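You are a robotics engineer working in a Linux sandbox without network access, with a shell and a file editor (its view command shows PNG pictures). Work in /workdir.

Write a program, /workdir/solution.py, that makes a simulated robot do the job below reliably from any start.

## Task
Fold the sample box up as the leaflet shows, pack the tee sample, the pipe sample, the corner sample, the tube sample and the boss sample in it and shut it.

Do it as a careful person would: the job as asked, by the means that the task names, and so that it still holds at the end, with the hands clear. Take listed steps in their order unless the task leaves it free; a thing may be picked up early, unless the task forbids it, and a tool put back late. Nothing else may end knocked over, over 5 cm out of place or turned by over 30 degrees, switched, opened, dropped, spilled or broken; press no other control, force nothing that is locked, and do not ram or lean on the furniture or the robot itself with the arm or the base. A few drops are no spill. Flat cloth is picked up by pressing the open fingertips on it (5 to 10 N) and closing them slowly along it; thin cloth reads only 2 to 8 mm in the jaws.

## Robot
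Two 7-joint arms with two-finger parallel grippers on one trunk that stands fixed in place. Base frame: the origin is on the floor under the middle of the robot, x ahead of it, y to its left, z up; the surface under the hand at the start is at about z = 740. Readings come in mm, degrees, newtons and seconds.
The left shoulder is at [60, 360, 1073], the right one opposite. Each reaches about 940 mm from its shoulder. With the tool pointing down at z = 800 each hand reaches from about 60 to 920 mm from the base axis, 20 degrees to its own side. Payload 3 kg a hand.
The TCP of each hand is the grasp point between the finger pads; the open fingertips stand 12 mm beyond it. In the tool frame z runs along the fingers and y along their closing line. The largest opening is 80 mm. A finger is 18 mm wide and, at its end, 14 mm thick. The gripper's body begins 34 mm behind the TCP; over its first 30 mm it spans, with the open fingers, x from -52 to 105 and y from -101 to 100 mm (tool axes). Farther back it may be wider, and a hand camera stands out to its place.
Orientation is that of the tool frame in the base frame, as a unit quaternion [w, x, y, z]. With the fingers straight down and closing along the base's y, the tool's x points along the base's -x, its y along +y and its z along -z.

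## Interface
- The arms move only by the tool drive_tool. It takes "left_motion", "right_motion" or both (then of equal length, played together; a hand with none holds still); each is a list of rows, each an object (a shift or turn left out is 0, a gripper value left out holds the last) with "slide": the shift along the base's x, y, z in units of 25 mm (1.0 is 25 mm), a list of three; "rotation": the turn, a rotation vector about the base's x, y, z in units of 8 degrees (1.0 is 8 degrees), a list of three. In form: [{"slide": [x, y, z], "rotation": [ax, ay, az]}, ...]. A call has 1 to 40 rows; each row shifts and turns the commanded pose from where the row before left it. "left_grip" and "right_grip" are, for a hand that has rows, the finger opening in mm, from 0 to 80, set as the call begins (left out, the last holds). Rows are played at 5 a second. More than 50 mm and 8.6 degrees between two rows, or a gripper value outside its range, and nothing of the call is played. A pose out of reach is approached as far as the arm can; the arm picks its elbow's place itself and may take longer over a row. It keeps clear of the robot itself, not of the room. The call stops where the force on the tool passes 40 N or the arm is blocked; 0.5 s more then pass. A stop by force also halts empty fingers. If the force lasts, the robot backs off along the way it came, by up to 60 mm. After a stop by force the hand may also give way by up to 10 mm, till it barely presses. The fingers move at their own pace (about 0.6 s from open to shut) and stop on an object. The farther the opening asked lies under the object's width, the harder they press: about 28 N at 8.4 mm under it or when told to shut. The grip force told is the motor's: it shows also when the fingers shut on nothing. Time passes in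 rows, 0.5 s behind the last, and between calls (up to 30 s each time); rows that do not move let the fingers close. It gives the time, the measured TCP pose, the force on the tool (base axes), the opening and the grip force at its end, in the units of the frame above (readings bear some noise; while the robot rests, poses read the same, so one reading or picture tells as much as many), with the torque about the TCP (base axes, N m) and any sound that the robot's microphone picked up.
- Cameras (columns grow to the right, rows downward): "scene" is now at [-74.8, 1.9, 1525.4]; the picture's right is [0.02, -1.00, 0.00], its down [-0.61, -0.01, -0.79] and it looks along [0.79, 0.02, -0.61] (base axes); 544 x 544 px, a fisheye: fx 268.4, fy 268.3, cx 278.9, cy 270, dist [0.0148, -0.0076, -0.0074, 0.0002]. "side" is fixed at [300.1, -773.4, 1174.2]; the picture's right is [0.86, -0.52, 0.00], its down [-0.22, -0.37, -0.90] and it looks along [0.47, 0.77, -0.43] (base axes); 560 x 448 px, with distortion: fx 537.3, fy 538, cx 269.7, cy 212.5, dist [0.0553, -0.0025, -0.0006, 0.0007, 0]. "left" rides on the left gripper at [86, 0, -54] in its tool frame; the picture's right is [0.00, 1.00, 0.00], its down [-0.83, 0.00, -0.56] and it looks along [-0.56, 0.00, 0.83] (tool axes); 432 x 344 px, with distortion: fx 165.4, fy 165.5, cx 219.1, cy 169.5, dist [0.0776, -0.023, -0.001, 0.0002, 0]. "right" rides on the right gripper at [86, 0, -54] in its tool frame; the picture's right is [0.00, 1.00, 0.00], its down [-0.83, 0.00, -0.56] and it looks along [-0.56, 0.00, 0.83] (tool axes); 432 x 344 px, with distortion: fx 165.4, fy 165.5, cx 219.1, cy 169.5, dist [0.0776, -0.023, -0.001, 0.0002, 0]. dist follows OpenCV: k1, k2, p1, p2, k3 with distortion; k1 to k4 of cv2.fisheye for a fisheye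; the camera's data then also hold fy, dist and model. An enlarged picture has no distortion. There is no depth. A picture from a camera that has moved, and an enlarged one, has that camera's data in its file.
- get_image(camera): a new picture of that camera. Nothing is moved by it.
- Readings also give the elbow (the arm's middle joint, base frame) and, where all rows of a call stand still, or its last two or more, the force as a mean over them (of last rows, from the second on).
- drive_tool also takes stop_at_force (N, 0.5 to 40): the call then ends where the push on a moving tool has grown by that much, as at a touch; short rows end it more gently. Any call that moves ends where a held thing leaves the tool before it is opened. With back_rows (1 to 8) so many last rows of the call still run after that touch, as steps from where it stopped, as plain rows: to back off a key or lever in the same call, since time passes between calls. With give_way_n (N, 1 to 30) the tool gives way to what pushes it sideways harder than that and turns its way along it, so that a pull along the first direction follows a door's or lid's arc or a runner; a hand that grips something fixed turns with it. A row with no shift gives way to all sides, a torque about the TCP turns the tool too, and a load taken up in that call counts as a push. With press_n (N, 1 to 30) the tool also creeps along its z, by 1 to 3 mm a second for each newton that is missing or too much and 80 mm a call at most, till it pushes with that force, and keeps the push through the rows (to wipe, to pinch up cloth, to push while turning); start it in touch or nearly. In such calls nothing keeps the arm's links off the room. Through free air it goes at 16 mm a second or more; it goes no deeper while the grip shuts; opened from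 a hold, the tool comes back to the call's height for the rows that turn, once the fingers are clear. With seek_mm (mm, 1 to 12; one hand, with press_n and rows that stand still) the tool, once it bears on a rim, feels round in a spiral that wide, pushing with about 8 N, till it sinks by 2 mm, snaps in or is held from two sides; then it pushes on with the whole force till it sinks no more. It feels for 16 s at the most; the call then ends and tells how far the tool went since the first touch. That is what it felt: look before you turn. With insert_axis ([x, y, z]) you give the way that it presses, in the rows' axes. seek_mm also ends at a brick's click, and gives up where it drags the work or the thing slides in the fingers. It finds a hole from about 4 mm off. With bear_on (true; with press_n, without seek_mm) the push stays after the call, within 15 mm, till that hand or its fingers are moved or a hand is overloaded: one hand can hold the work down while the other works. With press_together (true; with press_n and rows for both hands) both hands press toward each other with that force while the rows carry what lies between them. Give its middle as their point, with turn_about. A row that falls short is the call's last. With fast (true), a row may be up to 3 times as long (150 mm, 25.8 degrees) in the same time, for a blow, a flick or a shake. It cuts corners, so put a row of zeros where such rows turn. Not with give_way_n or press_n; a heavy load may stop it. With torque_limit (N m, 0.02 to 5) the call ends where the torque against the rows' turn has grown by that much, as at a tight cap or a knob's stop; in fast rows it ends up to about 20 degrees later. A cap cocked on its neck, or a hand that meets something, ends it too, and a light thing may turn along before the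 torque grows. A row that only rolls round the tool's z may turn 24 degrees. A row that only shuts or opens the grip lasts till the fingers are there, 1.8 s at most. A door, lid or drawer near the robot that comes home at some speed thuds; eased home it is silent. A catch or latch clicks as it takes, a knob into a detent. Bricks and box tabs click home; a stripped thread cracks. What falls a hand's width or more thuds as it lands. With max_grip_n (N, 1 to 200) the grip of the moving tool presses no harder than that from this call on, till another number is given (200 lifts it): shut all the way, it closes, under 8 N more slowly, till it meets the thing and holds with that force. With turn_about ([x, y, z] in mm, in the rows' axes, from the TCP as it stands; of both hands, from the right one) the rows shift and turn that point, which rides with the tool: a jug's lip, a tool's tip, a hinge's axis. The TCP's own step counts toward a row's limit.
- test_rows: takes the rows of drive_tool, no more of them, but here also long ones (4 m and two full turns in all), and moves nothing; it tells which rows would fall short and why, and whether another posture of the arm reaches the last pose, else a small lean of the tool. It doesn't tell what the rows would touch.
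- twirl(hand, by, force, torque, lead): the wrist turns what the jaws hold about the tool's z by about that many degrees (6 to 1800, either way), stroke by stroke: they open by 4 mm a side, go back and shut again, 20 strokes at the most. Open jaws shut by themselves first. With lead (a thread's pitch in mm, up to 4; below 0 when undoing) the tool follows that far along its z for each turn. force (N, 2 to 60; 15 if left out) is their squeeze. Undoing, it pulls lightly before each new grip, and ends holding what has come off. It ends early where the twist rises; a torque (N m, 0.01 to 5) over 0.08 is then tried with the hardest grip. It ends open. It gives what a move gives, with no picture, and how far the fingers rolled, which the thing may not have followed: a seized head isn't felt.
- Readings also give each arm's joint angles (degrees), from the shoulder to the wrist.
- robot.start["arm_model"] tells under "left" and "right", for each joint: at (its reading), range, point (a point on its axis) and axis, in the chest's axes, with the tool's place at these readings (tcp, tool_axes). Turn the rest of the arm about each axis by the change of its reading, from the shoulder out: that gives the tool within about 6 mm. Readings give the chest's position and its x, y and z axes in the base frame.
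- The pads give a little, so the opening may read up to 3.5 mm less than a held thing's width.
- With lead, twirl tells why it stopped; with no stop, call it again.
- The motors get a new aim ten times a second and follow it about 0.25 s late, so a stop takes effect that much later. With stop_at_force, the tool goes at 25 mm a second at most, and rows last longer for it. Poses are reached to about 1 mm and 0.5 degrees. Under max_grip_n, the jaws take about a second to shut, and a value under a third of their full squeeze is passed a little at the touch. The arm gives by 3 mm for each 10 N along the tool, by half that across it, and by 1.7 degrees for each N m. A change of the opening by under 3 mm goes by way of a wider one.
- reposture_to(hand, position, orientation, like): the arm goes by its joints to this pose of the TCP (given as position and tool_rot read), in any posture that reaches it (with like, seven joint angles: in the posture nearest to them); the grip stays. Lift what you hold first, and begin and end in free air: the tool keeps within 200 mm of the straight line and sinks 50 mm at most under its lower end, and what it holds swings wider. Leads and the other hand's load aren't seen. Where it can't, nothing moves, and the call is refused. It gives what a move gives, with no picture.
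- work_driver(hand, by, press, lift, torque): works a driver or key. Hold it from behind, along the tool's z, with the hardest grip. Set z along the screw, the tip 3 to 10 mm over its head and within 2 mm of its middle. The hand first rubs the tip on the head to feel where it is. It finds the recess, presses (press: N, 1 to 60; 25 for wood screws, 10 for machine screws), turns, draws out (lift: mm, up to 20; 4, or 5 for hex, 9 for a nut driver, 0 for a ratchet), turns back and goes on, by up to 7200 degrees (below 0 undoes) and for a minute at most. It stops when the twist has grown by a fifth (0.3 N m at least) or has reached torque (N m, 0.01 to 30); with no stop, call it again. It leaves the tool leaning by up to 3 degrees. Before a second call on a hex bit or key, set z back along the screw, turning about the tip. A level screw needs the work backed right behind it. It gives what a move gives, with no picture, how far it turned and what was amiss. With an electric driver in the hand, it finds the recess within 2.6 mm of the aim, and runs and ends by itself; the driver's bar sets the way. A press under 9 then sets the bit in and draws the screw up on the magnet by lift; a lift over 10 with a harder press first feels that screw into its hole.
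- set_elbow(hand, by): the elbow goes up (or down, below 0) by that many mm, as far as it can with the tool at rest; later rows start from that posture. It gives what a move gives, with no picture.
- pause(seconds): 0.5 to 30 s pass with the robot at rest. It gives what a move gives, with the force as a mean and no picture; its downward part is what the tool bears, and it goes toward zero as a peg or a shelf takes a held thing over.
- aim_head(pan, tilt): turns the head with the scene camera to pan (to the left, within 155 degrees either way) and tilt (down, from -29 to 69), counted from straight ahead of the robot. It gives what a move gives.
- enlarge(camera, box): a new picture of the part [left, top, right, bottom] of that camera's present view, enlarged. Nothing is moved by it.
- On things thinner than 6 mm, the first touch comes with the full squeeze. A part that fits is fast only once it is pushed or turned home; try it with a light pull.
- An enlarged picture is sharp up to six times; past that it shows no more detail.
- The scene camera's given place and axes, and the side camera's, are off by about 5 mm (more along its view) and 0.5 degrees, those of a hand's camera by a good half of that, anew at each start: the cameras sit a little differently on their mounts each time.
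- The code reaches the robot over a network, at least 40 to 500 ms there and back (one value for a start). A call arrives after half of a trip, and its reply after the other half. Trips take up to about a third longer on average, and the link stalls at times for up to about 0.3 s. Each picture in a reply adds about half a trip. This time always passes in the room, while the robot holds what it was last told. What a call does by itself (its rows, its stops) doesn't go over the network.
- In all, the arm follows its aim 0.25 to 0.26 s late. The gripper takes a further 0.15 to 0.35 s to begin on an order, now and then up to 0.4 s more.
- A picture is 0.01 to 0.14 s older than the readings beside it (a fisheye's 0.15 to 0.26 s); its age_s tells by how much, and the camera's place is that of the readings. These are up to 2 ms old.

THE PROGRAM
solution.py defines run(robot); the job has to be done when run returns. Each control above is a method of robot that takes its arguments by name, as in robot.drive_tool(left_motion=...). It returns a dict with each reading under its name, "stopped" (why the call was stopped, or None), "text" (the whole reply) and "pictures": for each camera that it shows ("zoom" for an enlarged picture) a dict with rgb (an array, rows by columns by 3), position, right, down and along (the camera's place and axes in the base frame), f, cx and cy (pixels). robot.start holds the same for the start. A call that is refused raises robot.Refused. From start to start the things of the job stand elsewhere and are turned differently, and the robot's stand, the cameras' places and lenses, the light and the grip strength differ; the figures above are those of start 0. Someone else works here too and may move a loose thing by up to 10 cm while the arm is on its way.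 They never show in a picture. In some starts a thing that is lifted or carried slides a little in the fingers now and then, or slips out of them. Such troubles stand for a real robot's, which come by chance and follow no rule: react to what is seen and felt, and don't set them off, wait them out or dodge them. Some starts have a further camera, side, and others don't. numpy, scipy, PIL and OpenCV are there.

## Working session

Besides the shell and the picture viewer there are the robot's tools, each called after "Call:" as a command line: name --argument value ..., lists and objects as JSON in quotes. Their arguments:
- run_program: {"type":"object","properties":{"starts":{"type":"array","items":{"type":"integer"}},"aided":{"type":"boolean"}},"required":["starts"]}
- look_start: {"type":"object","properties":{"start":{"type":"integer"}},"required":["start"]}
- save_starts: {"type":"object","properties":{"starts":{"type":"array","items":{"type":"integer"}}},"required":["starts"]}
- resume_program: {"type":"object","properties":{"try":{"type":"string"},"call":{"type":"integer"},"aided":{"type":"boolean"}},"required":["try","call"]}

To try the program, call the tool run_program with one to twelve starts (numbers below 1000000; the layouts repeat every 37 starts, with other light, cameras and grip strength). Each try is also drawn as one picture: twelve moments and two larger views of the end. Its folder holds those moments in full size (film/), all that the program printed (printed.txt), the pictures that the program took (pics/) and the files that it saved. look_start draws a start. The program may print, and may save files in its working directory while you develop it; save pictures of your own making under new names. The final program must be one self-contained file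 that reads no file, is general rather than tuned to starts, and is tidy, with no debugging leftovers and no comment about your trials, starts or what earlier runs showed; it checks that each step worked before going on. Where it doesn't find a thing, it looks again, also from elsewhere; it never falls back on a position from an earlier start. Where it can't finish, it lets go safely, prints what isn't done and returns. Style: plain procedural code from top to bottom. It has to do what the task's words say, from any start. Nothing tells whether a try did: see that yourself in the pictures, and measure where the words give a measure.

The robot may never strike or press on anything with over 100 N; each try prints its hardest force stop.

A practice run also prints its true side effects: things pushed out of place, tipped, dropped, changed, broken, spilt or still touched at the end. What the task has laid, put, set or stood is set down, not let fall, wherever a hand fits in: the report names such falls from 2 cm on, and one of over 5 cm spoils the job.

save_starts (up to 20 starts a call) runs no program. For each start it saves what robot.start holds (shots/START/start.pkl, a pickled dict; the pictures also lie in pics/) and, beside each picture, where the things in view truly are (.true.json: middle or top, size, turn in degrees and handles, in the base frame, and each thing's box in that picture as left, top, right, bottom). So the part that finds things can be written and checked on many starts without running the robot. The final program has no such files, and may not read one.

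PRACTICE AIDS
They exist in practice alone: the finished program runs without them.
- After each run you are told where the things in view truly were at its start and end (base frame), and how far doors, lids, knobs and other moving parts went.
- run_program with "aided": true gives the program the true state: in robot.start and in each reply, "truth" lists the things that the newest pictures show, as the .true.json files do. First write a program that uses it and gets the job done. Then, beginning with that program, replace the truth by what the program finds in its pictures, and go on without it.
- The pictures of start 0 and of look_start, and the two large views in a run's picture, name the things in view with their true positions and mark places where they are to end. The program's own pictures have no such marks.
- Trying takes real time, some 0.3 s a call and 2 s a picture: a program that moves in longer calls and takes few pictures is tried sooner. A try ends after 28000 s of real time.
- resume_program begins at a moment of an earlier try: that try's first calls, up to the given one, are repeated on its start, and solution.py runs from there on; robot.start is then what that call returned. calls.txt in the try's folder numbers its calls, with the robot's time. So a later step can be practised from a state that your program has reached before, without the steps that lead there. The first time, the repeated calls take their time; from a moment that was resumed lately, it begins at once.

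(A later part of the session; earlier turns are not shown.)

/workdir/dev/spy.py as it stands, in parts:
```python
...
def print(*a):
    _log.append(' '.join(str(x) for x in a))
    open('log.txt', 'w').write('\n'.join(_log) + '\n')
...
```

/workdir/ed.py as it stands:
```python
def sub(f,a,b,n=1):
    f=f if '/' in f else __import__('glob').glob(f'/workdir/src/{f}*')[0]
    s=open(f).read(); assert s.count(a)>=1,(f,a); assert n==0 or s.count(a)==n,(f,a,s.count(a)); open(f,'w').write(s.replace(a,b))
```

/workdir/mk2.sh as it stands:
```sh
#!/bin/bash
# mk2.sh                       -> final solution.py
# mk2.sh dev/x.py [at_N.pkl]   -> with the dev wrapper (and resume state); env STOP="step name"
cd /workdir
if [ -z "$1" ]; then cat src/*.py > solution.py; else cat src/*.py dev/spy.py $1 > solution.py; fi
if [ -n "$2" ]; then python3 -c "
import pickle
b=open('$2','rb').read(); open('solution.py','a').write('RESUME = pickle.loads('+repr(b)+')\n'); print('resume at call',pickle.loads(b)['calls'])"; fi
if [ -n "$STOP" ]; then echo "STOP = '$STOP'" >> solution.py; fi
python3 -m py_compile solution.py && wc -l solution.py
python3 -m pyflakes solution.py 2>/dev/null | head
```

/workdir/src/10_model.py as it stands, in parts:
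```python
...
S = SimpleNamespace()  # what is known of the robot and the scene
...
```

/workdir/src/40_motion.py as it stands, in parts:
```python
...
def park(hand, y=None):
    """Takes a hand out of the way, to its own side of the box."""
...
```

```bash
cd /workdir && cat src/60_fold.py
```

```text
# ---------------------------------------------------------------- folding

def pushing(angle, length, depth, lean, half=9.0, lead=1.5):
    """Where fingertips stand (outward and up from a crease) to hold a panel at an angle.

    They lean outward, reach depth past the panel's edge and are 2 * half thick; lead is their give.
    """
    along, behind = np.array([cos(angle), sin(angle)]), np.array([sin(angle), -cos(angle)])
    shaft, face = np.array([sin(lean), cos(lean)]), np.array([-cos(lean), sin(lean)])
    if angle + lean < 90:
        return length * along + 1.5 * behind - depth * shaft - (half - lead) * face
    corner = (length - depth + np.interp(angle + lean, [165, 195], [0, 14])) * along + (1.5 - lead) * behind
    return corner - half * face + behind * max(0, 2 * half * (behind @ face))


def fold_over(hand, crease, way, length, heading, last, aside=0.0, holder=None, dwell=25):
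    """Folds a panel that points the given way to its last angle, far enough for the card's spring.

    With a holder still to press, the panel hangs over the bench's edge; else it is lifted a little already.
    """
    out, across = turn((1, 0), way), turn((0, 1), way)
    first, depth = (0, 22) if holder else (20, 7)

    def pose(u, z, lean):
        return at(*(crease + u * out), 1.5 + z, heading, *(lean * out + aside * across))

    def holding(angle, lead=1.5, back=0.0):
        lean = np.interp(angle, [70, 140], [18, 32])
        reach = np.interp(angle, [0, 30] if holder else [30, 60], [depth, 11])
        u, z = pushing(angle, length, reach, lean, lead=lead)
        return pose(u + back, z, lean)

    go(hand, above(holding(first, 0, 10), 45), holding(first, 0, 10), grip=0, hold=1)
    if holder:
        bear(holder, 26)
    go(hand, holding(first, 0), *[holding(angle) for angle in range(first + 4, 91, 5)], mm=8)
    go(hand, *[holding(angle) for angle in [*range(95, last, 5), last]], mm=14, hold=dwell)
    go(hand, *[holding(angle, 0) for angle in range(last, 89, -10)], holding(80, 0, 10), pose(40, 80, 12), mm=15)


def lift_edge(name, crease, way, length, heading, aside, last):
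    """Lifts a panel off the bench with the back of the right fingers, while the left hand holds the card."""
    out, across = turn((1, 0), way), turn((0, 1), way)
    low = 7 * abs(sin(aside))

    def pose(u, z):
        return at(*(crease + (u + 12.5) * out), z + low, heading, *(aside * across))

    if S.folds[name] > 25:
        bear('left', 26)
        return
    go('right', pose(length + 7, 100), pose(length + 4, 3.5), grip=0, hold=1)
    for _ in range(3):
        go('right', pose(length + 4, 3.5), hold=8, press_n=4, may_stop=True)
        if not S.reply['stopped']:
            break
    z = measured('right')[2] - BENCH - low
    S.aim['right'] = pose(length + 4, z)
    bear('left', 29)
    go('right', pose(length - 4, z), mm=1, hold=1, press_n=4)
    S.aim['right'] = pose(length - 4, -2)
    bite = 4 + np.clip((10 - turn(force('right'), -S.frame[2]) @ out) / 2.2, 0, 4)
    arc = [pose(length * cos(a) + 1.5 * sin(a) - np.interp(a, [16, 44], [bite, 3]), length * sin(a) - 1)
           for a in (6, 13, 20, 26, 32, 38, 44, 50, 55) if a <= last]
    go('right', pose(length - bite, -2), pose(length - bite, -2), *arc, mm=10)
    go('right', pose(length + 6, 45), pose(length + 8, 70), hold=1)
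    S.aim['right'] = measured('right')


def drag_to_edge():
    """Draws the flat blank toward the robot till its near side hangs over the bench's edge."""
    for _ in range(6):
        yaw = wrap(S.box[2], 0, 180)
        dx = S.edge + 111 * cos(yaw) - 14 * abs(sin(yaw)) - S.box[0]
        if dx > -7:
            return
        dy = np.clip(-200 - S.box[1], 0, -dx)
        hover('right', 0, -10, 180 - S.box[2], 0, 0)
        go('right', S.aim['right'], hold=5, press_n=12, may_stop=True)
        start = S.aim['right']
        go('right', start + [1.08 * dx, 1.08 * dy, 0, 0, 0, 0], mm=4, press_n=12, may_stop=True)
        S.box = S.box + [*(S.aim['right'] - start)[:2] * 0.9, 0]
        rise('right', 60)
        locate()
    raise Trouble('the blank does not slide')


def carry_box(hand, grasp, goal, lift):
    start, path = S.box, []
    for share in np.linspace(0, 1, 12)[1:]:
        S.frame = start + (goal - start) * share
        path.append(at(*grasp) + [0, 0, lift * (share < 1), 0, 0, 0])
    try:
        go(hand, *path, mm=15, deg=4, hold=2)
    finally:
        yaw = measured(hand)[3] - grasp[3]
        S.box = S.frame = np.array([*(measured(hand)[:2] - turn(grasp[:2], yaw)), wrap(yaw)])
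    release(hand, 30)
    rise(hand)


def settle(y):
    """Puts the box square to the bench's edge, at this y, holding it by a standing wall."""
    for _ in range(5):
        swing = wrap(-S.box[2], 60)
        goal = np.array([S.edge + 100, y, S.box[2] + swing])
        if np.all(np.abs(goal - S.box) < [7, 15, 3]):
            return
        if abs(swing) > 115:
            goal = np.array([np.clip(500, S.edge + 110, S.edge + 145), y, S.box[2] + swing / 2])
        if S.folds.get('inner', 0) > 80 and np.hypot(*(at(0, 78, 0, 0)[:2] - SHOULDER['left'])) < 750:
            park('right')
            grasp = (0, 78.5, 22, 180)
            travel('left', at(*grasp), grip=30)
            pinch('left', at(*grasp), 6, 13)
            carry_box('left', grasp, goal, 1)
        else:
            sign = -1 if S.folds.get('near side', 0) > 60 else 1
            midway = (S.box[2] + goal[2]) / 2
            grasp = (sign * 93.5, -55, 32, wrap(90 + midway, 245, 180) - midway)
            travel('right', at(*grasp), grip=50, mm=30)
            pinch('right', at(*grasp), 1.2, 5)
            carry_box('right', grasp, goal, 8 if abs(swing) > 60 else 1)
        locate()
    raise Trouble('the box does not come to its place')


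def hook_side():
    """Folds up the side that hangs over the bench's edge."""
    S.frame = np.array([*S.box[:2], wrap(S.box[2], 0, 180)])
    hover('right', 38, -25, min(360, 380 - S.frame[2]), 9, -12)
    travel('left', at(-160, 120, 120, 180, -12, 8))
    fold_over('left', np.array([-91.5, 5]), 180, 51.5, 180, 148, -8, holder='right')


def first_side():
    drag_to_edge()
    hook_side()


def second_side():
    settle(FOLD_Y)
    if S.folds['near side'] < SIDE_UP:
        hook_side()
        return
    travel('right', at(170, -60, 120, 270))
    hover('left', -38, 30, 180, -9, 12)
    lift_edge('far side', np.array([91.5, 10]), 0, 51.5, 270, -14, 55)
    fold_over('right', np.array([91.5, -5]), 0, 51.5, 180, 148, -8)


def twist_ear(hand, name):
    """Pinches an ear and turns it in, past square, so that it springs back to square."""
    side, end = (1 if 'far' in name else -1), (1 if 'front' in name else -1)

    def pose(angle):
        way = 90 * end + side * end * angle
        return at(*(np.array([92 * side, 78.2 * end]) + turn((49, 0), way)), 34,
                  way if end > 0 else way + 270 + 90 * side)

    first = int(S.folds.get(name, 0))
    travel(hand, pose(first), grip=50, mm=30)
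    pinch(hand, pose(first), 1.2, 5)
    go(hand, *[pose(angle) for angle in [*range(first + 5, 155, 5), 155]], hold=25)
    if width(hand) < 1.2:
        raise Trouble('the ear slipped')
    go(hand, *[pose(angle) for angle in [*range(145, 92, -10), 92]])
    release(hand, 30)
    S.folds[name] = 90
    rise(hand)


def ears(end):
    settle(FOLD_Y)
    worker, holder = ('right', 'left') if end == 'back' else ('left', 'right')
    if end == 'back':
        hover(holder, 0, 170, 90, 0, 8)
    else:
        hover(holder, 0, -180, 270, 0, -15)
    bear(holder, 20)
    for name in (f'far {end} ear', f'near {end} ear'):
        if S.folds.get(name, 0) < 60:
            twist_ear(worker, name)
    rise(holder, 120)


def tipping(tilt, down=0.0):
    """Where the right hand holds the far side with the tray tipped back about its back crease."""
    y, z = turn((30, 33), tilt)
    return at(92, y - 81.5, z - down, 270, 0, -24 - tilt)


def raise_front():
    """The right hand tips the tray, so that a left finger gets under the front wall's end and raises it."""
    def raising(angle, tilt=0.0, lead=1.5, x=50.0):
        y, z = turn((163, 1.5), tilt)
        u, up = pushing(angle, 110, 14, 20, 12.5, lead)
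        return at(x, y - 81.5 + u, z + up, 180, 0, 20)

    go('right', tipping(10), mm=4, deg=2, hold=1)
    travel('left', raising(10, 10, -18), grip=0, hold=1)
    go('left', *[raising(angle, 10, 3) for angle in (10, 13, 16, 20, 25, 30)], mm=5)
    tilts = (8, 6, 4, 2, 0, 0)
    move({'left': [raising(45 - 1.5 * tilt, tilt, 3) for tilt in tilts],
          'right': [tipping(tilt) for tilt in tilts[:-1]] + [tipping(0, 4)]}, mm=8)
    go('left', *[raising(a, x=np.interp(a, [50, 80], [50, 0])) for a in range(50, 91, 5)], mm=10, hold=15)
    S.folds['front'] = 50
    go('left', *[raising(angle, 0, 0, 0) for angle in range(80, 44, -10)], raising(45, 0, -15, 0), mm=15, hold=1)


def folding_down(angle, half):
    """Where the open left hand has the inner wall folded down by an angle; half is half its opening."""
    r = np.interp(angle, [0, 60], [36, 40])
    return at(-8, 75 - r * cos(angle) - 1.5 * sin(angle) + half, 53.5 - r * sin(angle), 180)


def roll_over(half=26.0):
    """One finger of the open left hand takes the inner wall over; the other comes to stand outside the front."""
    def standing(angle, lead=1.5):
        u, z = pushing(angle, 107, 12, 8, 12.5 + half, lead)
        return at(-8, 81.5 + u, 1.5 + z, 180, 0, 8)

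    def levelling(angle):
        lean, rim = np.interp(angle, [130, 180], [8, 0]), (angle + 90) / 2
        u, z = pushing(angle, 49.2, 12, lean, 6.25)
        return at(-8, 81.5 + 6.7 * cos(rim) + u + (half + 6.25) * cos(lean),
                  52.6 + 6.7 * sin(rim) + z - (half + 6.25) * sin(lean), 180, 0, lean)

    go('left', standing(45, -15) + [0, 10, 0, 0, 0, 0], mm=15)
    go('left', standing(45, -15), grip=2 * half, hold=3)
    go('left', *[standing(angle) for angle in range(45, 91, 5)], mm=12)
    go('left', *[levelling(angle) for angle in range(95, 176, 5)], mm=10)
    S.folds.update(rim=38, inner=70)
    go('left', *[folding_down(angle, half) for angle in range(5, 61, 5)], mm=5, hold=1)


def roll_again(half=20.0):
    """Takes a rolled wall that has sprung open between the fingers again."""
    y, z = turn((-half, 0), -40) + [83, 34]
    travel('left', at(-8, y + 46, z, 180, 0, 40), grip=2 * half, mm=20)
    go('left', at(-8, y, z, 180, 0, 40), *[folding_down(angle, half) for angle in (45, 52, 60)], mm=5, deg=4, hold=1)


def seat_tabs():
    """Squeezes the rolled wall flat and presses it down with the palm till the tabs click into their slots."""
    S.clicks = 0
    for _ in range(3):
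        go('left', at(-8, 78, 21, 180), at(-8, 78, 23, 180), grip=0, mm=1.5, hold=4, may_stop=True, max_grip_n=200)
        for z in (3, -4):
            if width('left') < 12 and S.clicks < 2:
                go('left', at(-8, 78, z, 180), mm=2, hold=3, may_stop=True, max_grip_n=10)
        squeezed = width('left')
        go('left', at(-8, 78, 18, 180), grip=squeezed + 14, mm=4, hold=3, max_grip_n=200)
        if squeezed < 12 and S.clicks:
            S.folds.update(front=90, rim=79, inner=100)
            return
    raise Trouble('the tabs did not click in')


def front_wall():
    """Raises the front wall and rolls its inner part over the ears, with the right hand holding the tray."""
    settle(FOLD_Y)
    travel('right', tipping(0) + [3, 0, 0, 0, 0, 0], grip=50, mm=30)
    pinch('right', tipping(0), 1.2, 5)
    if 'inner' in S.folds:
        go('right', tipping(0, 4), mm=2)
        roll_again()
    else:
        raise_front()
        roll_over()
    seat_tabs()
    rise('left')
    release('right', 30)
    go('right', at(92, -70, 100, 270, 0, -24))


def crease_flap():
    """Creases the lid's flap only lightly: its spring is what keeps the lid shut."""
    settle(PACK_Y)
    travel('right', at(0, -345, 110, 180))
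    hover('left', 0, -172, 90, 0, 5)
    lift_edge('flap', np.array([0, -285.6]), 270, 42.9, 180, 0, 44)
    fold_over('right', np.array([0, -285.6]), 270, 42.9, 270, 100, dwell=10)


def crease_far_wing():
    settle(PACK_Y)
    travel('right', at(170, -260, 120, 270))
    hover('left', -38, -205, 180, -12, 0)
    lift_edge('far wing', np.array([86.8, -210]), 0, 43.2, 270, -14, 55)
    fold_over('right', np.array([86.8, -215]), 0, 43.2, 180, 166)


def crease_near_wing():
    settle(PACK_Y)
    hover('right', 30, -205, 360, 12, 0)
    travel('left', at(-160, -100, 120, 180, -12, 0))
    fold_over('left', np.array([-86.8, -205]), 180, 43.2, 180, 162, holder='right')


def shut_lid():
    """Raises the back wall, lowers the lid with its wings inside and tucks the flap in."""
    def lifting(angle):
        y, z = turn((150, 22), angle)
        return at(86.8, -81.5 - y, 1.5 + z, 270, 0, angle - 10)

    def raising(angle, lead=2.0):
        lean = np.interp(angle, [20, 90], [25, 30])
        u, z = pushing(angle, 205.5, depth, lean, 12.5, lead)
        return at(0, -81.5 - u, 1.5 + z, 180, 0, -lean)

    def lowering(angle, r, opening=80.0):
        corner = turn((r, 1.5), 90 - angle) + [-81.5, 52.6]
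        return at(0, *(corner - turn((opening / 2 + 12.5 * (angle < 60), 0), 30)), 180, 0, -30)

    def tucking(angle, flap, r, back=0.0):
        corner = turn((153, 0), 90 - angle) + turn((r, 1.5 + back), 90 - angle - flap) + [-81.5, 52.6]
        return at(0, *(corner + turn((9, 0), -30)), 90, 0, 30)

    flat = S.folds.get('back', 0) < 30
    depth = 16 if flat else 34
    if flat:
        settle(PACK_Y)
        travel('right', above(lifting(0), 100), grip=44)
        travel('left', at(0, 78.5, 22, 180), grip=30)
        pinch('left', at(0, 78.5, 22, 180), 6, 13)
        go('right', lifting(0), mm=20)
        pinch('right', lifting(0), 1.2, 5)
        S.folds['back'] = 10
        go('right', *[lifting(angle) for angle in range(5, 46, 5)], mm=15, hold=10)
        go('right', *[lifting(angle) for angle in range(40, 19, -5)], mm=15)
        release('right', 44)
        rise('right', 170)
    travel('right', raising(10, -8) + [*turn((0, -50), S.frame[2]), 0, 0, 0, 0], 160, grip=0, hold=1)
    S.folds.update(back=50, lid=30)
    go('right', raising(10, -8), *[raising(angle) for angle in range(10, 91, 5)], mm=15)
    if flat:
        release('left', 30)
    travel('left', at(0, 260, 130, 90, 0, 30), 80, grip=0 if not flat else None)
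    go('right', *[lowering(angle, 154 - depth, 0) for angle in range(5, 41, 5)], mm=20)

    # The right hand opens: one finger presses the lid, the other backs the back wall.
    go('right', lowering(40, 154 - depth), grip=80, mm=20)
    go('right', *[lowering(*place) for place in ((45, 120), (50, 100), (55, 85), (59, 80), (62, 68), (68, 68))],
       mm=10, hold=1)
    go('left', tucking(68, 45, 30, 25), grip=0)
    go('left', *[tucking(68, flap, 30) for flap in (45, 60, 70, 80, 90, 100, 108)], mm=4, hold=1)
    stages = ((70, 105, 30), (72, 103, 28), (74, 101, 26), (77, 98, 22))
    move({'left': [tucking(*stage) for stage in stages], 'right': [lowering(stage[0], 68) for stage in stages]},
         mm=3, hold=1)
    go('left', tucking(77, 98, 22, 20), at(0, 260, 130, 90, 0, 30), mm=20)
    go('right', *[lowering(angle, 68) for angle in (80, 85, 90.5)], mm=2, hold=10)
    go('right', S.aim['right'] + [0, -4, 12, 0, 0, 0], mm=3)
    rise('right', 200)
```

```bash
cd /workdir && cat src/70_pack.py src/90_main.py dev/spy.py dev/d1.py brief.sh t15.py t13.py
```

```text
# ---------------------------------------------------------------- handling the samples

def from_shoulder(point):
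    """How far a point is from the left shoulder, and in which direction."""
    dx, dy = point[:2] - SHOULDER['left']
    return np.hypot(dx, dy), np.degrees(np.arctan2(dy, dx))


def scan():
    """Finds the samples that lie outside the box, and how much room there is at each point of the bench."""
    xs, ys = np.arange(S.edge - 70, 1060, 2.0), np.arange(-320, 640, 2.0)
    pic = close_up('scene', overview(), [(x, y, BENCH) for x in xs[::40] for y in ys[::40]])
    found = [point for point in find_samples(pic, xs, ys, S.box, S.folds)
             if point[0] > S.edge and from_shoulder(point)[0] < 900]
    S.loose = sorted(found[:len(SAMPLES) - len(S.packed)], key=lambda point: -from_shoulder(point)[0])
    free = cv2.morphologyEx((from_above(pic, pic['bench'], xs, ys) > 0.5).astype(np.uint8), cv2.MORPH_CLOSE, disc(3))
    S.room = *np.meshgrid(xs, ys, indexing='ij'), 2 * cv2.distanceTransform(free, cv2.DIST_L2, 5)


def in_the_way(x, y):
    """Whether a sample there would meet the blank or the hands that fold it, or be too far to turn to."""
    u, v = turn((x - S.box[0], y - S.box[1]), -S.box[2])
    by_blank = (np.abs(u) < 195) & (v > -380) & (v < 245)
    return by_blank | (x < S.edge + 300) & (y < FOLD_Y + 365) | (np.hypot(x - 60, y - 360) > REACH)


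def inspect(point):
    """Looks straight down on the sample near a point with the left hand's camera."""
    for _ in range(3):
        distance, way = from_shoulder(point)
        swing = np.interp(distance, [480, 640], [100, 0])
        pose = np.array([0, 0, 0, way + max(30, swing), *turn((-20, 0), way + swing)])
        tcp, axes = tool_frame(pose)
        pose[:3] = [*point, BENCH + 175] - tcp - axes @ [86, 0, -54]
        travel('left', pose, 85, hold=1)
        pic = close_up('left', picture('left'), [(*(point + turn((85, 0), a)), BENCH) for a in range(0, 360, 30)])
        kind, middle, heading, breadth = describe_sample(pic, point)
        if np.linalg.norm(middle - point) < 14:
            return kind, middle, heading, breadth
        point = middle
    raise Trouble('the sample is not seen well')


def pick_up(point):
    """Takes the sample near a point in the left hand and gives its kind and its middle from the fingers."""
    kind, middle, heading, breadth = inspect(point)
    distance, way = from_shoulder(middle)
    place = middle + turn((0, 12 * (kind == 'corner')), heading)
    opening, least, most = SAMPLES[kind][:3] if kind in SAMPLES else (min(80, breadth + 20), 2, 60)
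    if kind == 'pipe':
        others = [other - middle for other in S.loose if np.linalg.norm(other - middle) > 30] + [turn((200, 0), 90)]
        heading = np.degrees(np.arctan2(*min(others, key=np.linalg.norm)[::-1]))
    if distance > REACH:
        heading = way + np.clip(wrap(heading - way, 0, 90), -15, 15) * (kind != 'pipe')
        lean = turn((-np.interp(distance, [REACH, 830, 875], [8, 25, 42]), 0), heading)
        pose, opening, least, most = np.array([*place, BENCH + 17, heading, *lean]), 76, 2, 60
    else:
        heading = wrap(heading, way + 90, 90 if kind == 'boss' else 180)
        pose = np.array([*place, BENCH + (12 if kind in SAMPLES else 8), heading, 0, 0])
    travel('left', above(pose, 44), 85, grip=opening)
    go('left', pose, mm=5, hold=1, stop_at_force=8)
    pinch('left', pose, least, most)
    S.carried = pose
    go('left', above(pose, pose[2] - BENCH + 38), mm=12, hold=1)
    return kind, turn(middle - place, -heading)


def set_down(pose, height):
    """Carries the sample to a pose, lowers it till it stands and lets go of it."""
    held = width('left')
    go('left', above(S.aim['left'], height), above(pose, height), mm=25)
    S.carried = pose
    go('left', above(pose, max(pose[2] - BENCH + 8, height - 34)), mm=12)
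    go('left', pose + [0, 0, 4, 0, 0, 0], mm=5, stop_at_force=5, may_stop=True)
    if not S.reply['stopped']:
        go('left', pose - [0, 0, 1, 0, 0, 0], mm=1.2, hold=1, stop_at_force=3, may_stop=True)
    S.carried = None
    kept = width('left') > 2
    release('left', min(80, max(held, width('left')) + 10))
    rise('left', 90, mm=20)
    if not kept:
        raise Trouble('the sample slipped')


def in_turn(points):
    """The first of these samples; after each mishap, another one."""
    return points[S.mishaps % len(points)]


def room_made():
    scan()
    if len(S.loose) + len(S.packed) < len(SAMPLES) and not S.searched:
        S.searched = True
        raise Trouble('a sample is not to be seen')
    return not any(in_the_way(*point) for point in S.loose)


def move_aside(point=None):
    """Stands a sample where it is in easy reach and clear of the folding."""
    if point is None:
        point = in_turn([point for point in S.loose if in_the_way(*point)])
    x, y, room = S.room
    distance = np.hypot(x - 60, y - 360)
    leaning = from_shoulder(point)[0] > REACH + 40
    allowed = ~(in_the_way(x, y) | in_the_way(x - 18, y - 18)) & (distance < REACH - 25) & (x > S.edge + 45)
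    cost = 30 * np.maximum(0, 58 + 30 * leaning - room) + y + 0.3 * np.abs(distance - 500 - 240 * leaning)
    best = np.where(allowed, cost, np.inf).argmin()
    _, offset = pick_up(point)
    spot, pose = np.array([x.flat[best], y.flat[best]]), S.carried
    swing = from_shoulder(spot)[1] - from_shoulder(pose)[1] if pose[4:].any() else wrap(90 - pose[3], 0, 360)
    pose = np.array([*(spot - turn(offset, pose[3] + swing)), pose[2], pose[3] + swing, *turn(pose[4:], swing)])
    set_down(pose, pose[2] - BENCH + 38)


def look_inside():
    """Where steel is seen in the box, on a grid of 1 mm in the box's frame."""
    pic = locate()
    x, y = np.meshgrid(np.arange(-88, 89.0), np.arange(-76, 72.0), indexing='ij')
    uv = project(pic, in_base(S.box, np.column_stack([x.ravel(), y.ravel(), np.full(x.size, 18)])))
    taken = binary_fill_holes(sample_at(pic['card'], uv).reshape(x.shape) < 0.5).astype(np.float32)
    return x, y, cv2.morphologyEx(taken, cv2.MORPH_OPEN, disc(7))


def all_packed():
    S.inside = look_inside()
    area = S.inside[2].sum()
    if S.packing is not None and area > S.area + 600:
        S.packed.append(S.packing)
    S.packing, S.area = None, area
    return len(S.packed) == len(SAMPLES)


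def pack_sample():
    settle(PACK_Y)
    scan()
    if not S.loose:
        raise Trouble('a sample is not to be seen')
    point = in_turn(S.loose[::-1])
    if from_shoulder(point)[0] > REACH - 5:
        move_aside(point)
        return
    kind, offset = pick_up(point)
    if kind not in SAMPLES or kind in S.packed:
        kind = next(kind for kind in SAMPLES if kind not in S.packed)
    slot, (half_x, half_y) = SAMPLES[kind][3:]
    x, y, taken = S.inside
    overlap = cv2.boxFilter(cv2.erode(taken, disc(9)), -1, (2 * half_y, 2 * half_x), normalize=False)
    shift = -turn(offset, 90)
    fits = (np.abs(x + shift[0]) < 57 - width('left') / 2) & (np.abs(x) < 66) & (np.abs(y + 2) < 48)
    best = np.where(fits, overlap + np.hypot(x + shift[0] - slot[0], y - slot[1]), np.inf).argmin()
    S.packing = kind
    set_down(at(x.flat[best] + shift[0], y.flat[best], S.carried[2] - BENCH + CARD, 90), 76)


# ---------------------------------------------------------------- the job

def until(done, act, what, tries=4):
    """Acts till a look shows the step done; after a mishap the hands let go and it looks again."""
    S.mishaps = 0
    for attempt in range(tries + 1):
        try:
            if done():
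                return
            if attempt < tries:
                act()
        except (Trouble, S.robot.Refused) as mishap:
            print(f'{what}: {mishap}')
            S.mishaps += 1
            let_go()
    raise Trouble(what)


def folded(least, *names):
    """Whether a new look shows these panels folded that far."""
    locate(*names)
    return min(S.folds[name] for name in names) >= least


def one_side_up():
    folded(0, 'near side', 'far side')
    return max(S.folds['near side'], S.folds['far side']) >= SIDE_UP


def front_locked():
    locate()
    return S.folds.get('inner', 0) > 80


def lid_shut():
    """Whether the head sees the lid lying level on the box, with the flap inside."""
    if not S.folds.get('back'):
        return False
    scene = overview()
    pic = close_up('scene', scene, in_base(S.box, [(x, y, z) for x in (-150, 150) for y in (-340, 160)
                                                   for z in (0, 200)]))
    shut = {**S.folds, 'back': 90, 'lid': 90, 'flap': 90}
    guesses = [shut] + [{**S.folds, 'back': back, 'lid': lid} for back in range(0, 81, 10) for lid in range(0, 81, 10)]
    folds = min(guesses, key=lambda folds: mismatch([pic], S.box, folds))
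    pose, folds, _, share = fit([pic], S.box, folds, ('back', 'lid'))
    S.folds.update(back=max(1, folds['back']), lid=folds['lid'])
    return share > 0.5 and folds['back'] > 80 and folds['back'] + folds['lid'] > 173


def run(robot):
    S.robot, S.reply = robot, robot.start
    S.aim = {'left': [0, 0, 0, 110], 'right': [0, 0, 0, 240]}
    S.aim = {hand: measured(hand) for hand in S.aim}
    S.mount = {camera: np.zeros(6) for camera in ('scene', 'left', 'right')}
    S.box, S.folds, S.clicks, S.surveyed = np.array([600.0, 0, 0]), {}, 0, False
    S.carried, S.packing, S.packed, S.searched = None, None, [], False
    S.reply = robot.aim_head(pan=0, tilt=48)
    try:
        until(lambda: S.surveyed, survey, 'finding the blank')
        until(room_made, move_aside, 'making room', 14)
        until(one_side_up, first_side, 'folding the first side up')
        until(lambda: folded(SIDE_UP, 'near side', 'far side'), second_side, 'folding the second side up', 6)
        until(lambda: folded(60, 'near back ear', 'far back ear'), lambda: ears('back'), 'turning the back ears in')
        until(lambda: folded(60, 'near front ear', 'far front ear'), lambda: ears('front'), 'turning the front ears in')
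        until(front_locked, front_wall, 'locking the front wall')
        until(all_packed, pack_sample, 'packing the samples', 14)
        until(lambda: folded(42, 'flap'), crease_flap, 'creasing the flap', 6)
        until(lambda: folded(WING_UP, 'far wing'), crease_far_wing, 'creasing the far wing', 6)
        until(lambda: folded(WING_UP, 'near wing'), crease_near_wing, 'creasing the near wing')
        until(lid_shut, shut_lid, 'shutting the lid')
        print('The box is folded, packed and shut.')
    except Trouble as step:
        let_go()
        print(f'Not done: {step}, and the steps after it.')


# ======================= dev wrapper =======================
import pickle, traceback, time as _time
from PIL import Image
np.set_printoptions(precision=1, suppress=True, linewidth=200)
_log = []
D = SimpleNamespace(calls=0, T={}, n=0, t=0, q3={})
def print(*a):
    _log.append(' '.join(str(x) for x in a))
    open('log.txt', 'w').write('\n'.join(_log) + '\n')
def things(r):
    t = r.get('truth') or []
    return t.get('things', t) if isinstance(t, dict) else t
class Spy:
    def __init__(s, r): s.r = r; s.start = r.start; s.Refused = r.Refused; s.note(r.start)
    def note(s, r):
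        D.last = {x['name'].replace('sample box ', ''): x for x in things(r)}
        D.T.update(D.last)
    def __getattr__(s, k):
        def f(**kw):
            D.calls += 1
            r = getattr(s.r, k)(**kw)
            D.t = r.get('t', D.t)
            if things(r): s.note(r)
            if k in ('get_image', 'enlarge'):
                name = 'zoom' if k == 'enlarge' else kw['camera']
                pic = dict(r['pictures'][name])
                cv2.imwrite(f"p{D.calls:04d}_{kw['camera']}{'z' * (name == 'zoom')}.png", pic.pop('rgb')[..., ::-1])
                pickle.dump(dict(pic=pic, truth=D.last, state=state()), open(f"p{D.calls:04d}_{kw['camera']}{'z' * (name == 'zoom')}.pkl", 'wb'))
            elif k != 'test_rows':
                extra = [l for l in r['text'].split('\n') if not l.startswith(('t:', 'left_', 'right_', 'chest', 'head', 'stops so')) and 'joints allow' not in l and 'stopped: None' not in l]
                q = {h: r.get(h + '_joint angles') for h in ('left', 'right')}
                for h in q:
                    if q[h] is not None and (k == 'reposture_to' and h == kw['hand'] or abs(q[h][2]) > 70 and abs(q[h][2] - D.q3.get(h, 0)) > 25): D.q3[h] = q[h][2]; extra.append(f'{k} {h} {np.round(q[h])}')
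                extra = [l for l in extra if l and 'by as much as was asked' not in l]
                if extra: print(f'   [{D.calls}]', ' | '.join(extra)[:260])
            return r
        return f
def state():
    return {k: v for k, v in vars(S).items() if k not in ('robot', 'reply')}
def true_box():
    b = D.T.get('sample box')
    return None if b is None else np.array([*b['centre'][:2], wrap(b['yaw'] - 180)])
def true_folds():
    return ' '.join(f"{''.join(w[0] for w in k.split())}={x['now']:.0f}" for k, x in sorted(D.last.items()) if abs(x.get('now', 0)) > 1)
def believed():
    return ' '.join(f"{''.join(w[0] for w in k.split())}={v:.0f}" for k, v in S.folds.items() if v > 1)
def traced(name, after=None, mark=False):
    f = globals()[name]
    def g(*a, **kw):
        if mark:
            pickle.dump(dict(calls=D.calls, state=state()), open(f'at_{D.calls:04d}_{name}.pkl', 'wb'))
            print(f'## {name}{a if a and not isinstance(a[0], dict) else ""} call {D.calls} t={D.t:.0f}')
        try:
            r = f(*a, **kw)
        except Exception as e:
            if mark or after: print(f'   !! {name} [{D.calls}]: {type(e).__name__} {str(e)[:150]}')
            raise
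        if after: after(r, *a, **kw)
        return r
    g.__name__ = name
    globals()[name] = g
ALIAS = {'near': 'right', 'far': 'left'}
def true_fold(name):
    if name == 'base': return 0
    w = name.split()
    key = {'front': 'front wall', 'rim': 'wall top', 'inner': 'inner wall', 'back': 'back wall', 'lid': 'lid', 'flap': 'lid flap'}.get(name) or ' '.join([ALIAS[w[0]], *w[1:]]).replace('wing', 'lid wing')
    return D.T.get(key, {}).get('now', float('nan'))
def after_locate(r, *a, **kw):
    t = true_box()
    err = '' if t is None else np.array([*(S.box - t)[:2], wrap(S.box[2] - t[2])])
    folds = ' '.join(f"{''.join(w[0] for w in k.split())}={S.folds.get(k, 0):.0f}/{true_fold(k):.0f}" for k in PANELS if k in a or abs(S.folds.get(k, 0) - true_fold(k)) > 9)
    print(f"   [{D.calls}] box {S.box.round()} err {err} {getattr(S, 'share', 0):.2f} {folds}")
TRACE = {'shut_lid', 'front_wall'}
_trace = []
D.tracing = False
def local(h):
    p = measured(h); return np.array([*turn(p[:2] - S.frame[:2], -S.frame[2]), p[2] - BENCH])
_move = move
def move(paths, *a, **kw):
    try: _move(paths, *a, **kw)
    finally:
        if D.tracing:
            try: S.robot.get_image(camera='side' if 'side' in S.robot.start['pictures'] else 'scene')
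            except Exception: S.robot.get_image(camera='scene')
            t = true_box(); b = D.last.get('sample box', {})
            _trace.append(f'[{D.calls}] ' + ' '.join(f'{h[0]}{local(h).round()} F{force(h).round()} w{width(h):.0f}' for h in paths) + f" | {' '.join(w for w in true_folds().split() if w.split('=')[0] in D.tracing)} box{'' if t is None else (t - S.frame).round()} t{b.get('tilt')}")
            open('trace.txt', 'w').write('\n'.join(_trace) + '\n')
def tracing(name, keys):
    f = globals()[name]
    def g(*a, **kw):
        D.tracing = name in TRACE and keys; _trace.append('## ' + name)
        try: return f(*a, **kw)
        finally: D.tracing = False
    globals()[name] = g
tracing('shut_lid', ('bw', 'l', 'lf', 'llw', 'rlw')); tracing('front_wall', ('fw', 'wt', 'iw'))
_run, _until = run, until
def after_scan(r):
    T = {k[:-7]: np.array(v['centre'][:2]) for k, v in D.last.items() if k.endswith(' sample')}
    near = [min(T, key=lambda k: np.linalg.norm(T[k] - p)) for p in S.loose] if T else []
    print(f'   [{D.calls}] scan', ' '.join(f'{k}{p.round()}e{np.linalg.norm(T[k] - p):.0f}' for k, p in zip(near, S.loose)), len(S.loose))
def after_inspect(r, p):
    T = {k[:-7]: v for k, v in D.last.items() if k.endswith(' sample')}
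    if not T: return print(f'   [{D.calls}] inspect', r)
    k = min(T, key=lambda k: np.linalg.norm(T[k]['centre'][:2] - r[1]))
    print(f"   [{D.calls}] inspect {r[0]} is {k} err {r[1] - T[k]['centre'][:2]} {wrap(r[2] - T[k]['yaw'], 0, {'corner': 360, 'boss': 90, 'pipe': 1e-3}.get(k, 180)):.0f} tilt {T[k].get('tilt')}")
traced('locate', after_locate); traced('scan', after_scan); traced('inspect', after_inspect)
traced('survey', lambda r: (after_locate(r), print('   edge', S.edge, S.mount)))
traced('all_packed', lambda r: print(f'   [{D.calls}] packed {S.packed} area {S.area:.0f}'))
traced('lid_shut', lambda r: print(f'   [{D.calls}] shut {r} {believed()} || {true_folds()}'))
def until(done, act, what, tries=4):
    global RESUME
    if RESUME:
        if RESUME['what'] != what: return
        vars(S).update(RESUME['state']); D.calls += RESUME['calls']; RESUME = None
    pickle.dump(dict(what=what, calls=D.calls, state={k: v for k, v in state().items() if k not in ('room', 'inside')}), open(f'at_{D.calls:04d}.pkl', 'wb'))
    print(f'## {what} call {D.calls} t={D.t:.0f}')
    if what == STOP: raise Trouble('dev stop')
    _until(done, act, what, tries)
def run(robot):
    spy = Spy(robot)
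    if RESUME: spy.aim_head = lambda **kw: robot.start
    try: _run(spy)
    except Exception: print(traceback.format_exc()[-900:])
    print(f't={D.t:.0f}')
    spy.get_image(camera='left')
STOP = None; RESUME = None
#!/bin/bash
# brief.sh RUN [start] : compact logs (steps with retries, troubles, odd events)
for d in /workdir/runs/$1_start${2:-*}; do echo "=== $(basename $d)"; python3 - $d/log.txt <<'PY'
import sys,re
L=open(sys.argv[1]).read().split('\n'); out=[]
for l in L:
    if l.startswith('##'): out.append('\n'+re.sub(r'## (\w+) (the )?(.*) call (\d+) t=(\d+)',r'\3@\4:',l))
    elif ' box [' in l:
        m=re.search(r'err \[(.*)\] (\S+) ?(.*)',l)
        if not m: out.append(' '+l.split('err')[1].strip()); continue
        e=[abs(float(x)) for x in m[1].split()]
        s=(f' E[{m[1]}]' if max(e[:2])>3 or e[2]>1.3 else '')+(f' s{m[2]}' if 0<float(m[2])<.7 else '')+(' '+m[3] if m[3] else '')
        if s and (not out or out[-1]!=s+';'): out.append(s+';')
    elif 'scan' in l or 'edge' in l[:8] or '!!' in l: pass
    elif 'inspect' in l:
        w=l.split()
        if len(w)>4 and w[3]=='is' and (w[2]!=w[4] or w[-1]!='0'): out.append(' '+l.strip())
    elif '] packed' in l: out.append(' A'+l.split()[-1])
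    elif 'reposture_to' in l: out.append(' ut')
    elif l.strip(): out.append(' <'+re.sub(r'out of reach, approached as far as the arm can: row \d+ |\(1 is at the shoulder\)','',l.strip())[:170]+'>')
print(''.join(out).replace('\n',' | '))
PY
done
import glob,pickle,sys,cv2,numpy as np
src=''.join(open(f).read() for f in sorted(glob.glob('src/*.py')))
G={}; exec(src,G)
def load(f,cam):
    d=pickle.load(open(f[:-3]+'pkl','rb')); pic=dict(d['pic'],rgb=cv2.imread(f)[...,::-1])
    return G['with_colours'](G['remounted'](pic,d['state']['mount'][cam])),d
def show(pic,pose,folds):
    a=np.ascontiguousarray(pic['rgb']); m=G['silhouette'](pic,pose,folds).astype(np.uint8)
    cv2.drawContours(a,cv2.findContours(m,cv2.RETR_LIST,cv2.CHAIN_APPROX_NONE)[0],-1,(255,0,255),1)
    return np.vstack([a,(np.dstack([pic['card'],pic['other'],pic['bench']])*200).astype(np.uint8)])
if __name__=='__main__':
    fs=sorted(glob.glob(sys.argv[1]+'/p*right.png'))[:4]; pics=[load(f,'right')[0] for f in fs]
    sc,d=load(sorted(glob.glob(sys.argv[1]+'/p*scene.png'))[0],'scene')
    pose=G['search_box'](sc,{},np.array([600.,0]),np.arange(0,360,4)); print(pose); pose=G['fit']([sc],pose,{})[0]; print(pose)
    r=G['fit'](pics,pose,{},calibrate=True); print(r)
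    cv2.imwrite('pics/s.png',np.hstack([show(G['remounted'](p,r[2]),r[0],{}) for p in pics])[...,::-1])
import glob,pickle,sys,cv2,numpy as np
src=''.join(open(f).read() for f in sorted(glob.glob('src/*.py')))
G={}; exec(src.replace("score.max() > 0.45","score.max() > 0.1").replace("score.max() > 0.5","score.max() > 0.1").replace("found.append(np.array([xs[i], ys[j]]))","found.append(np.array([xs[i], ys[j], score.max()]))"),G)
T=[];F=[]
for f in sorted(sum([glob.glob(f'runs/{r}_start*/p*_scenez.pkl') for r in sys.argv[1:]],[])):
    d=pickle.load(open(f,'rb')); st=d['state']
    if st['folds'].get('back'): continue
    pic=dict(d['pic'],rgb=cv2.imread(f[:-3]+'png')[...,::-1]); pic=G['with_colours'](G['remounted'](pic,st['mount']['scene']))
    xs,ys=np.arange(st['edge']-70,1060,2.),np.arange(-320,640,2.)
    found=[p for p in G['find_samples'](pic,xs,ys,st['box'],st['folds']) if p[0]>st['edge'] and G['from_shoulder'](p)[0]<900]
    tr={k:np.array(v['centre'][:2]) for k,v in d['truth'].items() if k.endswith(' sample')}
    for p in found:
        near=[k for k in tr if np.linalg.norm(tr[k]-p[:2])<28]
        (T if near else F).append((round(p[2],2),near[:1],p[:2].tolist(),f[5:-11]))
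print(len(T),*sorted(T)[:10],sep='\n'); print('false',*sorted(F)[::-1][:12],sep='\n')
```

```bash
cd /workdir && cat ed.py && cat > t16.py <<'E'
import glob,cv2,numpy as np
rows=[]
for f in sorted(glob.glob('shots/*/pics/000_*.png'))+sorted(glob.glob('runs/05*/p000[0-9]_*.png'))+sorted(glob.glob('runs/04[89]*/p000[0-9]_*.png')):
    if 'side' in f: continue
    r,g,b=cv2.GaussianBlur(cv2.imread(f)[...,::-1].astype(np.float32),(0,0),0.7).transpose(2,0,1)
    t=r+g+b+10; w,gr,bl=(r-b)/t,(g-r)/t,(b-g)/t
    m=(gr>0.05)&(bl<0.12)
    rows.append((np.median(gr[m]),np.median(bl[m]),np.median(w[m]),m.mean(),np.percentile(gr[m],10),np.percentile(gr[m],90),f))
a=np.array([r[:6] for r in rows]); print(len(a)); print(np.percentile(a,[0,2,10,50,90,98,100],axis=0).round(3))
for r in sorted(rows)[:4]+sorted(rows)[-4:]: print(np.round(r[:6],3),r[6])
E
python3 t16.py
```

```text
def sub(f,a,b,n=1):
    f=f if '/' in f else __import__('glob').glob(f'/workdir/src/{f}*')[0]
    s=open(f).read(); assert s.count(a)>=1,(f,a); assert n==0 or s.count(a)==n,(f,a,s.count(a)); open(f,'w').write(s.replace(a,b))
174
[[ 0.08  -0.006 -0.196  0.076  0.054  0.093]
 [ 0.088 -0.003 -0.188  0.081  0.056  0.102]
 [ 0.096  0.004 -0.169  0.09   0.064  0.109]
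 [ 0.108  0.025 -0.131  0.282  0.072  0.122]
 [ 0.124  0.044 -0.105  0.453  0.096  0.136]
 [ 0.131  0.06  -0.096  0.51   0.103  0.146]
 [ 0.132  0.068 -0.081  0.52   0.105  0.147]]
[ 0.08   0.007 -0.087  0.333  0.063  0.093] shots/19/pics/000_left.png
[ 0.082 -0.003 -0.081  0.379  0.059  0.094] shots/19/pics/000_right.png
[ 0.083  0.012 -0.096  0.235  0.073  0.096] shots/36/pics/000_left.png
[ 0.087  0.01  -0.098  0.433  0.069  0.104] shots/10/pics/000_left.png
[ 0.131  0.036 -0.169  0.133  0.055  0.146] runs/049_start1/p0003_scene.png
[ 0.132  0.035 -0.168  0.133  0.054  0.146] shots/1/pics/000_scene.png
[ 0.132  0.036 -0.169  0.138  0.054  0.147] runs/048_start1/p0003_scene.png
[ 0.132  0.038 -0.171  0.136  0.055  0.146] runs/052_start1/p0003_scene.png
```

```bash
cd /workdir && python3 - <<'E'
from ed import sub
sub('20','''    bench, brown = (green > 0.05) & (blue < 0.12), (warmth > 0.11) & (total > 120)
    limit = 0.11
    if bench.any() and brown.any():
        limit = 0.75 * np.median(warmth[brown]) + 0.25 * np.median(warmth[bench])
    if bench.any():
        bench =''','''    bench, limit = (green > 0.05) & (blue < 0.12), 0.09
    if bench.any():  # the bench tells the camera's colour cast
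        limit = np.median(warmth[bench]) + 0.22
        bench =''')
sub('50','''        if S.aim['left'][1] < points[1][1] + 275:
            park(''','''        if S.aim['left'][1] < points[1][1] + 275:
            if S.aim['right'][1] > S.aim['left'][1] - 260:
                park('right')
            park(''')
E
python3 t15.py runs/052_start13; python3 t13.py 048 052; cat runs/052_start1/log.txt | tail -20
```

```text
[ 684. -100.   -8.]
[681.5636251  -97.54797741  -6.54738848]
(array([ 683.7852244 , -104.28920449,   -7.05015297]), {}, array([ 1.77353605,  2.81927617,  1.68455785, -0.10448726,  0.00945892,
        0.00418515]), np.float64(0.9224806201550387))
410
(np.float64(0.59), ['corner sample'], [706.5, 134.0], '052_start10/p0034')
(np.float64(0.6), ['corner sample'], [706.5, 134.0], '052_start10/p0066')
(np.float64(0.6), ['corner sample'], [706.5, 134.0], '052_start10/p0082')
(np.float64(0.6), ['corner sample'], [706.5, 134.0], '052_start10/p0274')
(np.float64(0.6), ['corner sample'], [706.5, 134.0], '052_start10/p0337')
(np.float64(0.6), ['corner sample'], [740.5, 118.0], '048_start1/p0100')
(np.float64(0.6), ['corner sample'], [740.5, 118.0], '048_start1/p0122')
(np.float64(0.6), ['pipe sample'], [493.5, 68.0], '052_start26/p0061')
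(np.float64(0.61), ['corner sample'], [706.5, 134.0], '052_start10/p0050')
(np.float64(0.61), ['corner sample'], [706.5, 134.0], '052_start10/p0316')
false
(np.float64(0.44), [], [779.5, -2.0], '048_start7/p0017')
(np.float64(0.41), [], [757.5, 268.0], '048_start7/p0296')
(np.float64(0.4), [], [757.5, 268.0], '048_start7/p0361')
(np.float64(0.4), [], [757.5, 268.0], '048_start7/p0340')
(np.float64(0.4), [], [757.5, 268.0], '048_start7/p0319')
(np.float64(0.4), [], [757.5, 268.0], '048_start7/p0272')
(np.float64(0.4), [], [757.5, 268.0], '048_start7/p0087')
(np.float64(0.4), [], [757.5, 268.0], '048_start7/p0071')
(np.float64(0.4), [], [757.5, 268.0], '048_start7/p0055')
(np.float64(0.4), [], [757.5, 268.0], '048_start7/p0036')
(np.float64(0.39), [], [757.5, 268.0], '048_start7/p0103')
(np.float64(0.38), [], [705.5, -68.0], '052_start1/p0017')
   [99] scan tube[734.  30.]e11 pipe[758. 108.]e4 boss[656. -54.]e13 tee[658.  88.]e13 corner[654. 166.]e17 5
## folding the first side up call 99 t=197
   [103] box [ 530. -256.   30.] err [ 0.3 -1.1 -0.3] 0.92 ns=0/0 fs=0/0
   [106] stopped in row 3 (right hand): the force on the tool passed its limit at 40 N (the readings are from after the stop); the commanded pose is now the measured one
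   [112] box [ 458. -209.   31.] err [ 0.  -0.7 -0.1] 0.80 
   [121] box [ 444. -201.   31.] err [ 0.7 -1.3  0.1] 0.78 
   [132] left hand out of reach, approached as far as the arm can: row 4 (row 4: the arm would meet the other arm; short by 29.0 mm and 7.0 degrees)
   !! locate [132]: Trouble the left hand fell short
folding the first side up: the left hand fell short
   [135] left hand out of reach, approached as far as the arm can: row 1 (row 1: the arm would meet the other arm; short by 6.0 mm and 2.0 degrees)
   !! locate [135]: Trouble the left hand fell short
folding the first side up: the left hand fell short
   [138] left hand out of reach, approached as far as the arm can: row 1 (row 1: the arm would meet the other arm; short by 31.0 mm and 8.0 degrees)
   !! locate [138]: Trouble the left hand fell short
folding the first side up: the left hand fell short
   [141] left hand out of reach, approached as far as the arm can: row 1 (row 1: the arm would meet the other arm; short by 29.0 mm and 8.0 degrees)
   !! locate [141]: Trouble the left hand fell short
folding the first side up: the left hand fell short
Not done: folding the first side up, and the steps after it.
t=302
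```

View /workdir/pics/s.png

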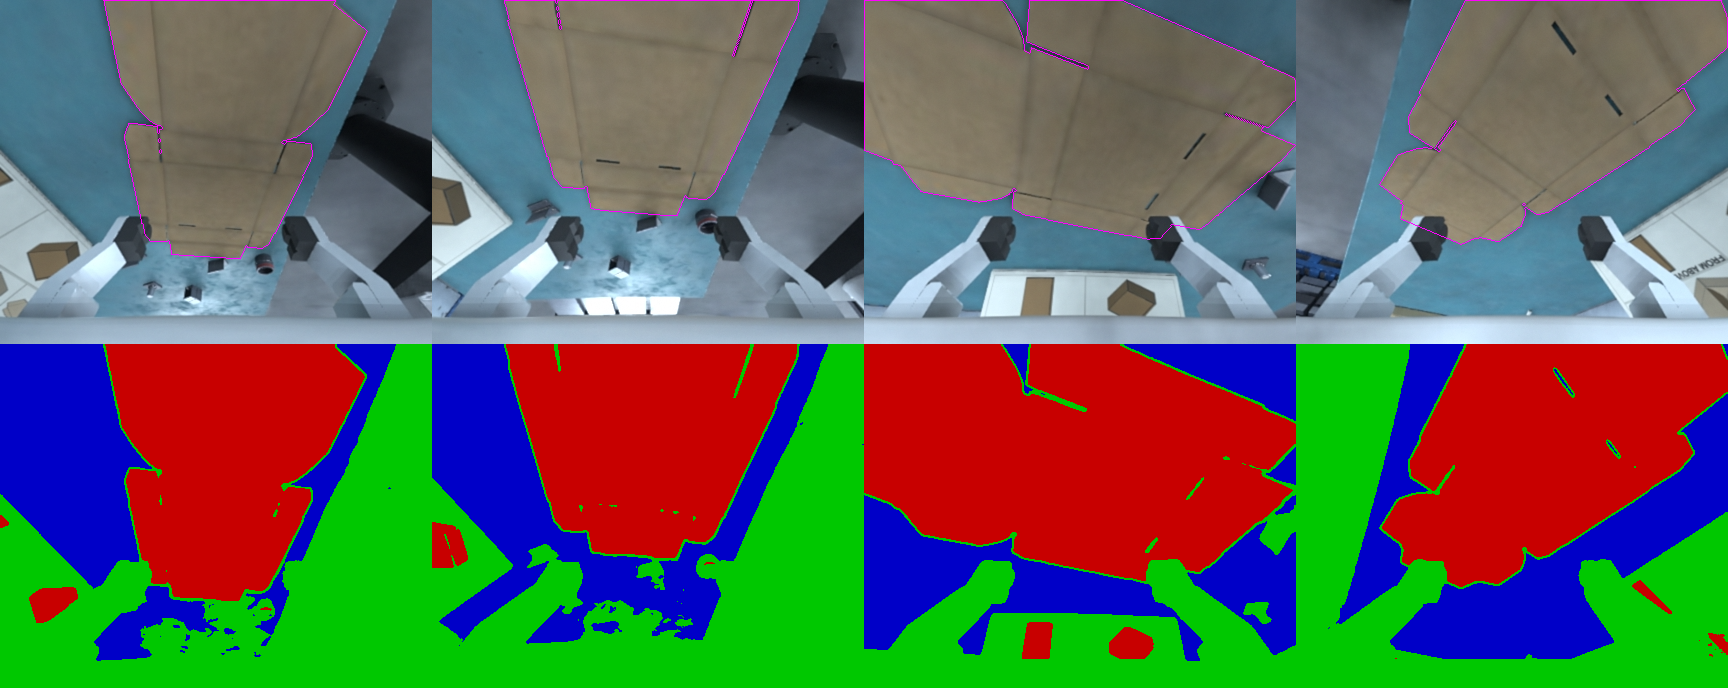

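```bash
cd /workdir && ./mk2.sh dev/d1.py && python3 mock.py 2 | tail -5; nproc; free -g | head -2; df -h /workdir | tail -1
```

```text
1286 solution.py
mock time 36
The box is folded, packed and shut.
t=350

2
               total        used        free      shared  buff/cache   available
Mem:               3           0           2           0           1           3
/dev/vda        252G   12G   70G  15% /
```

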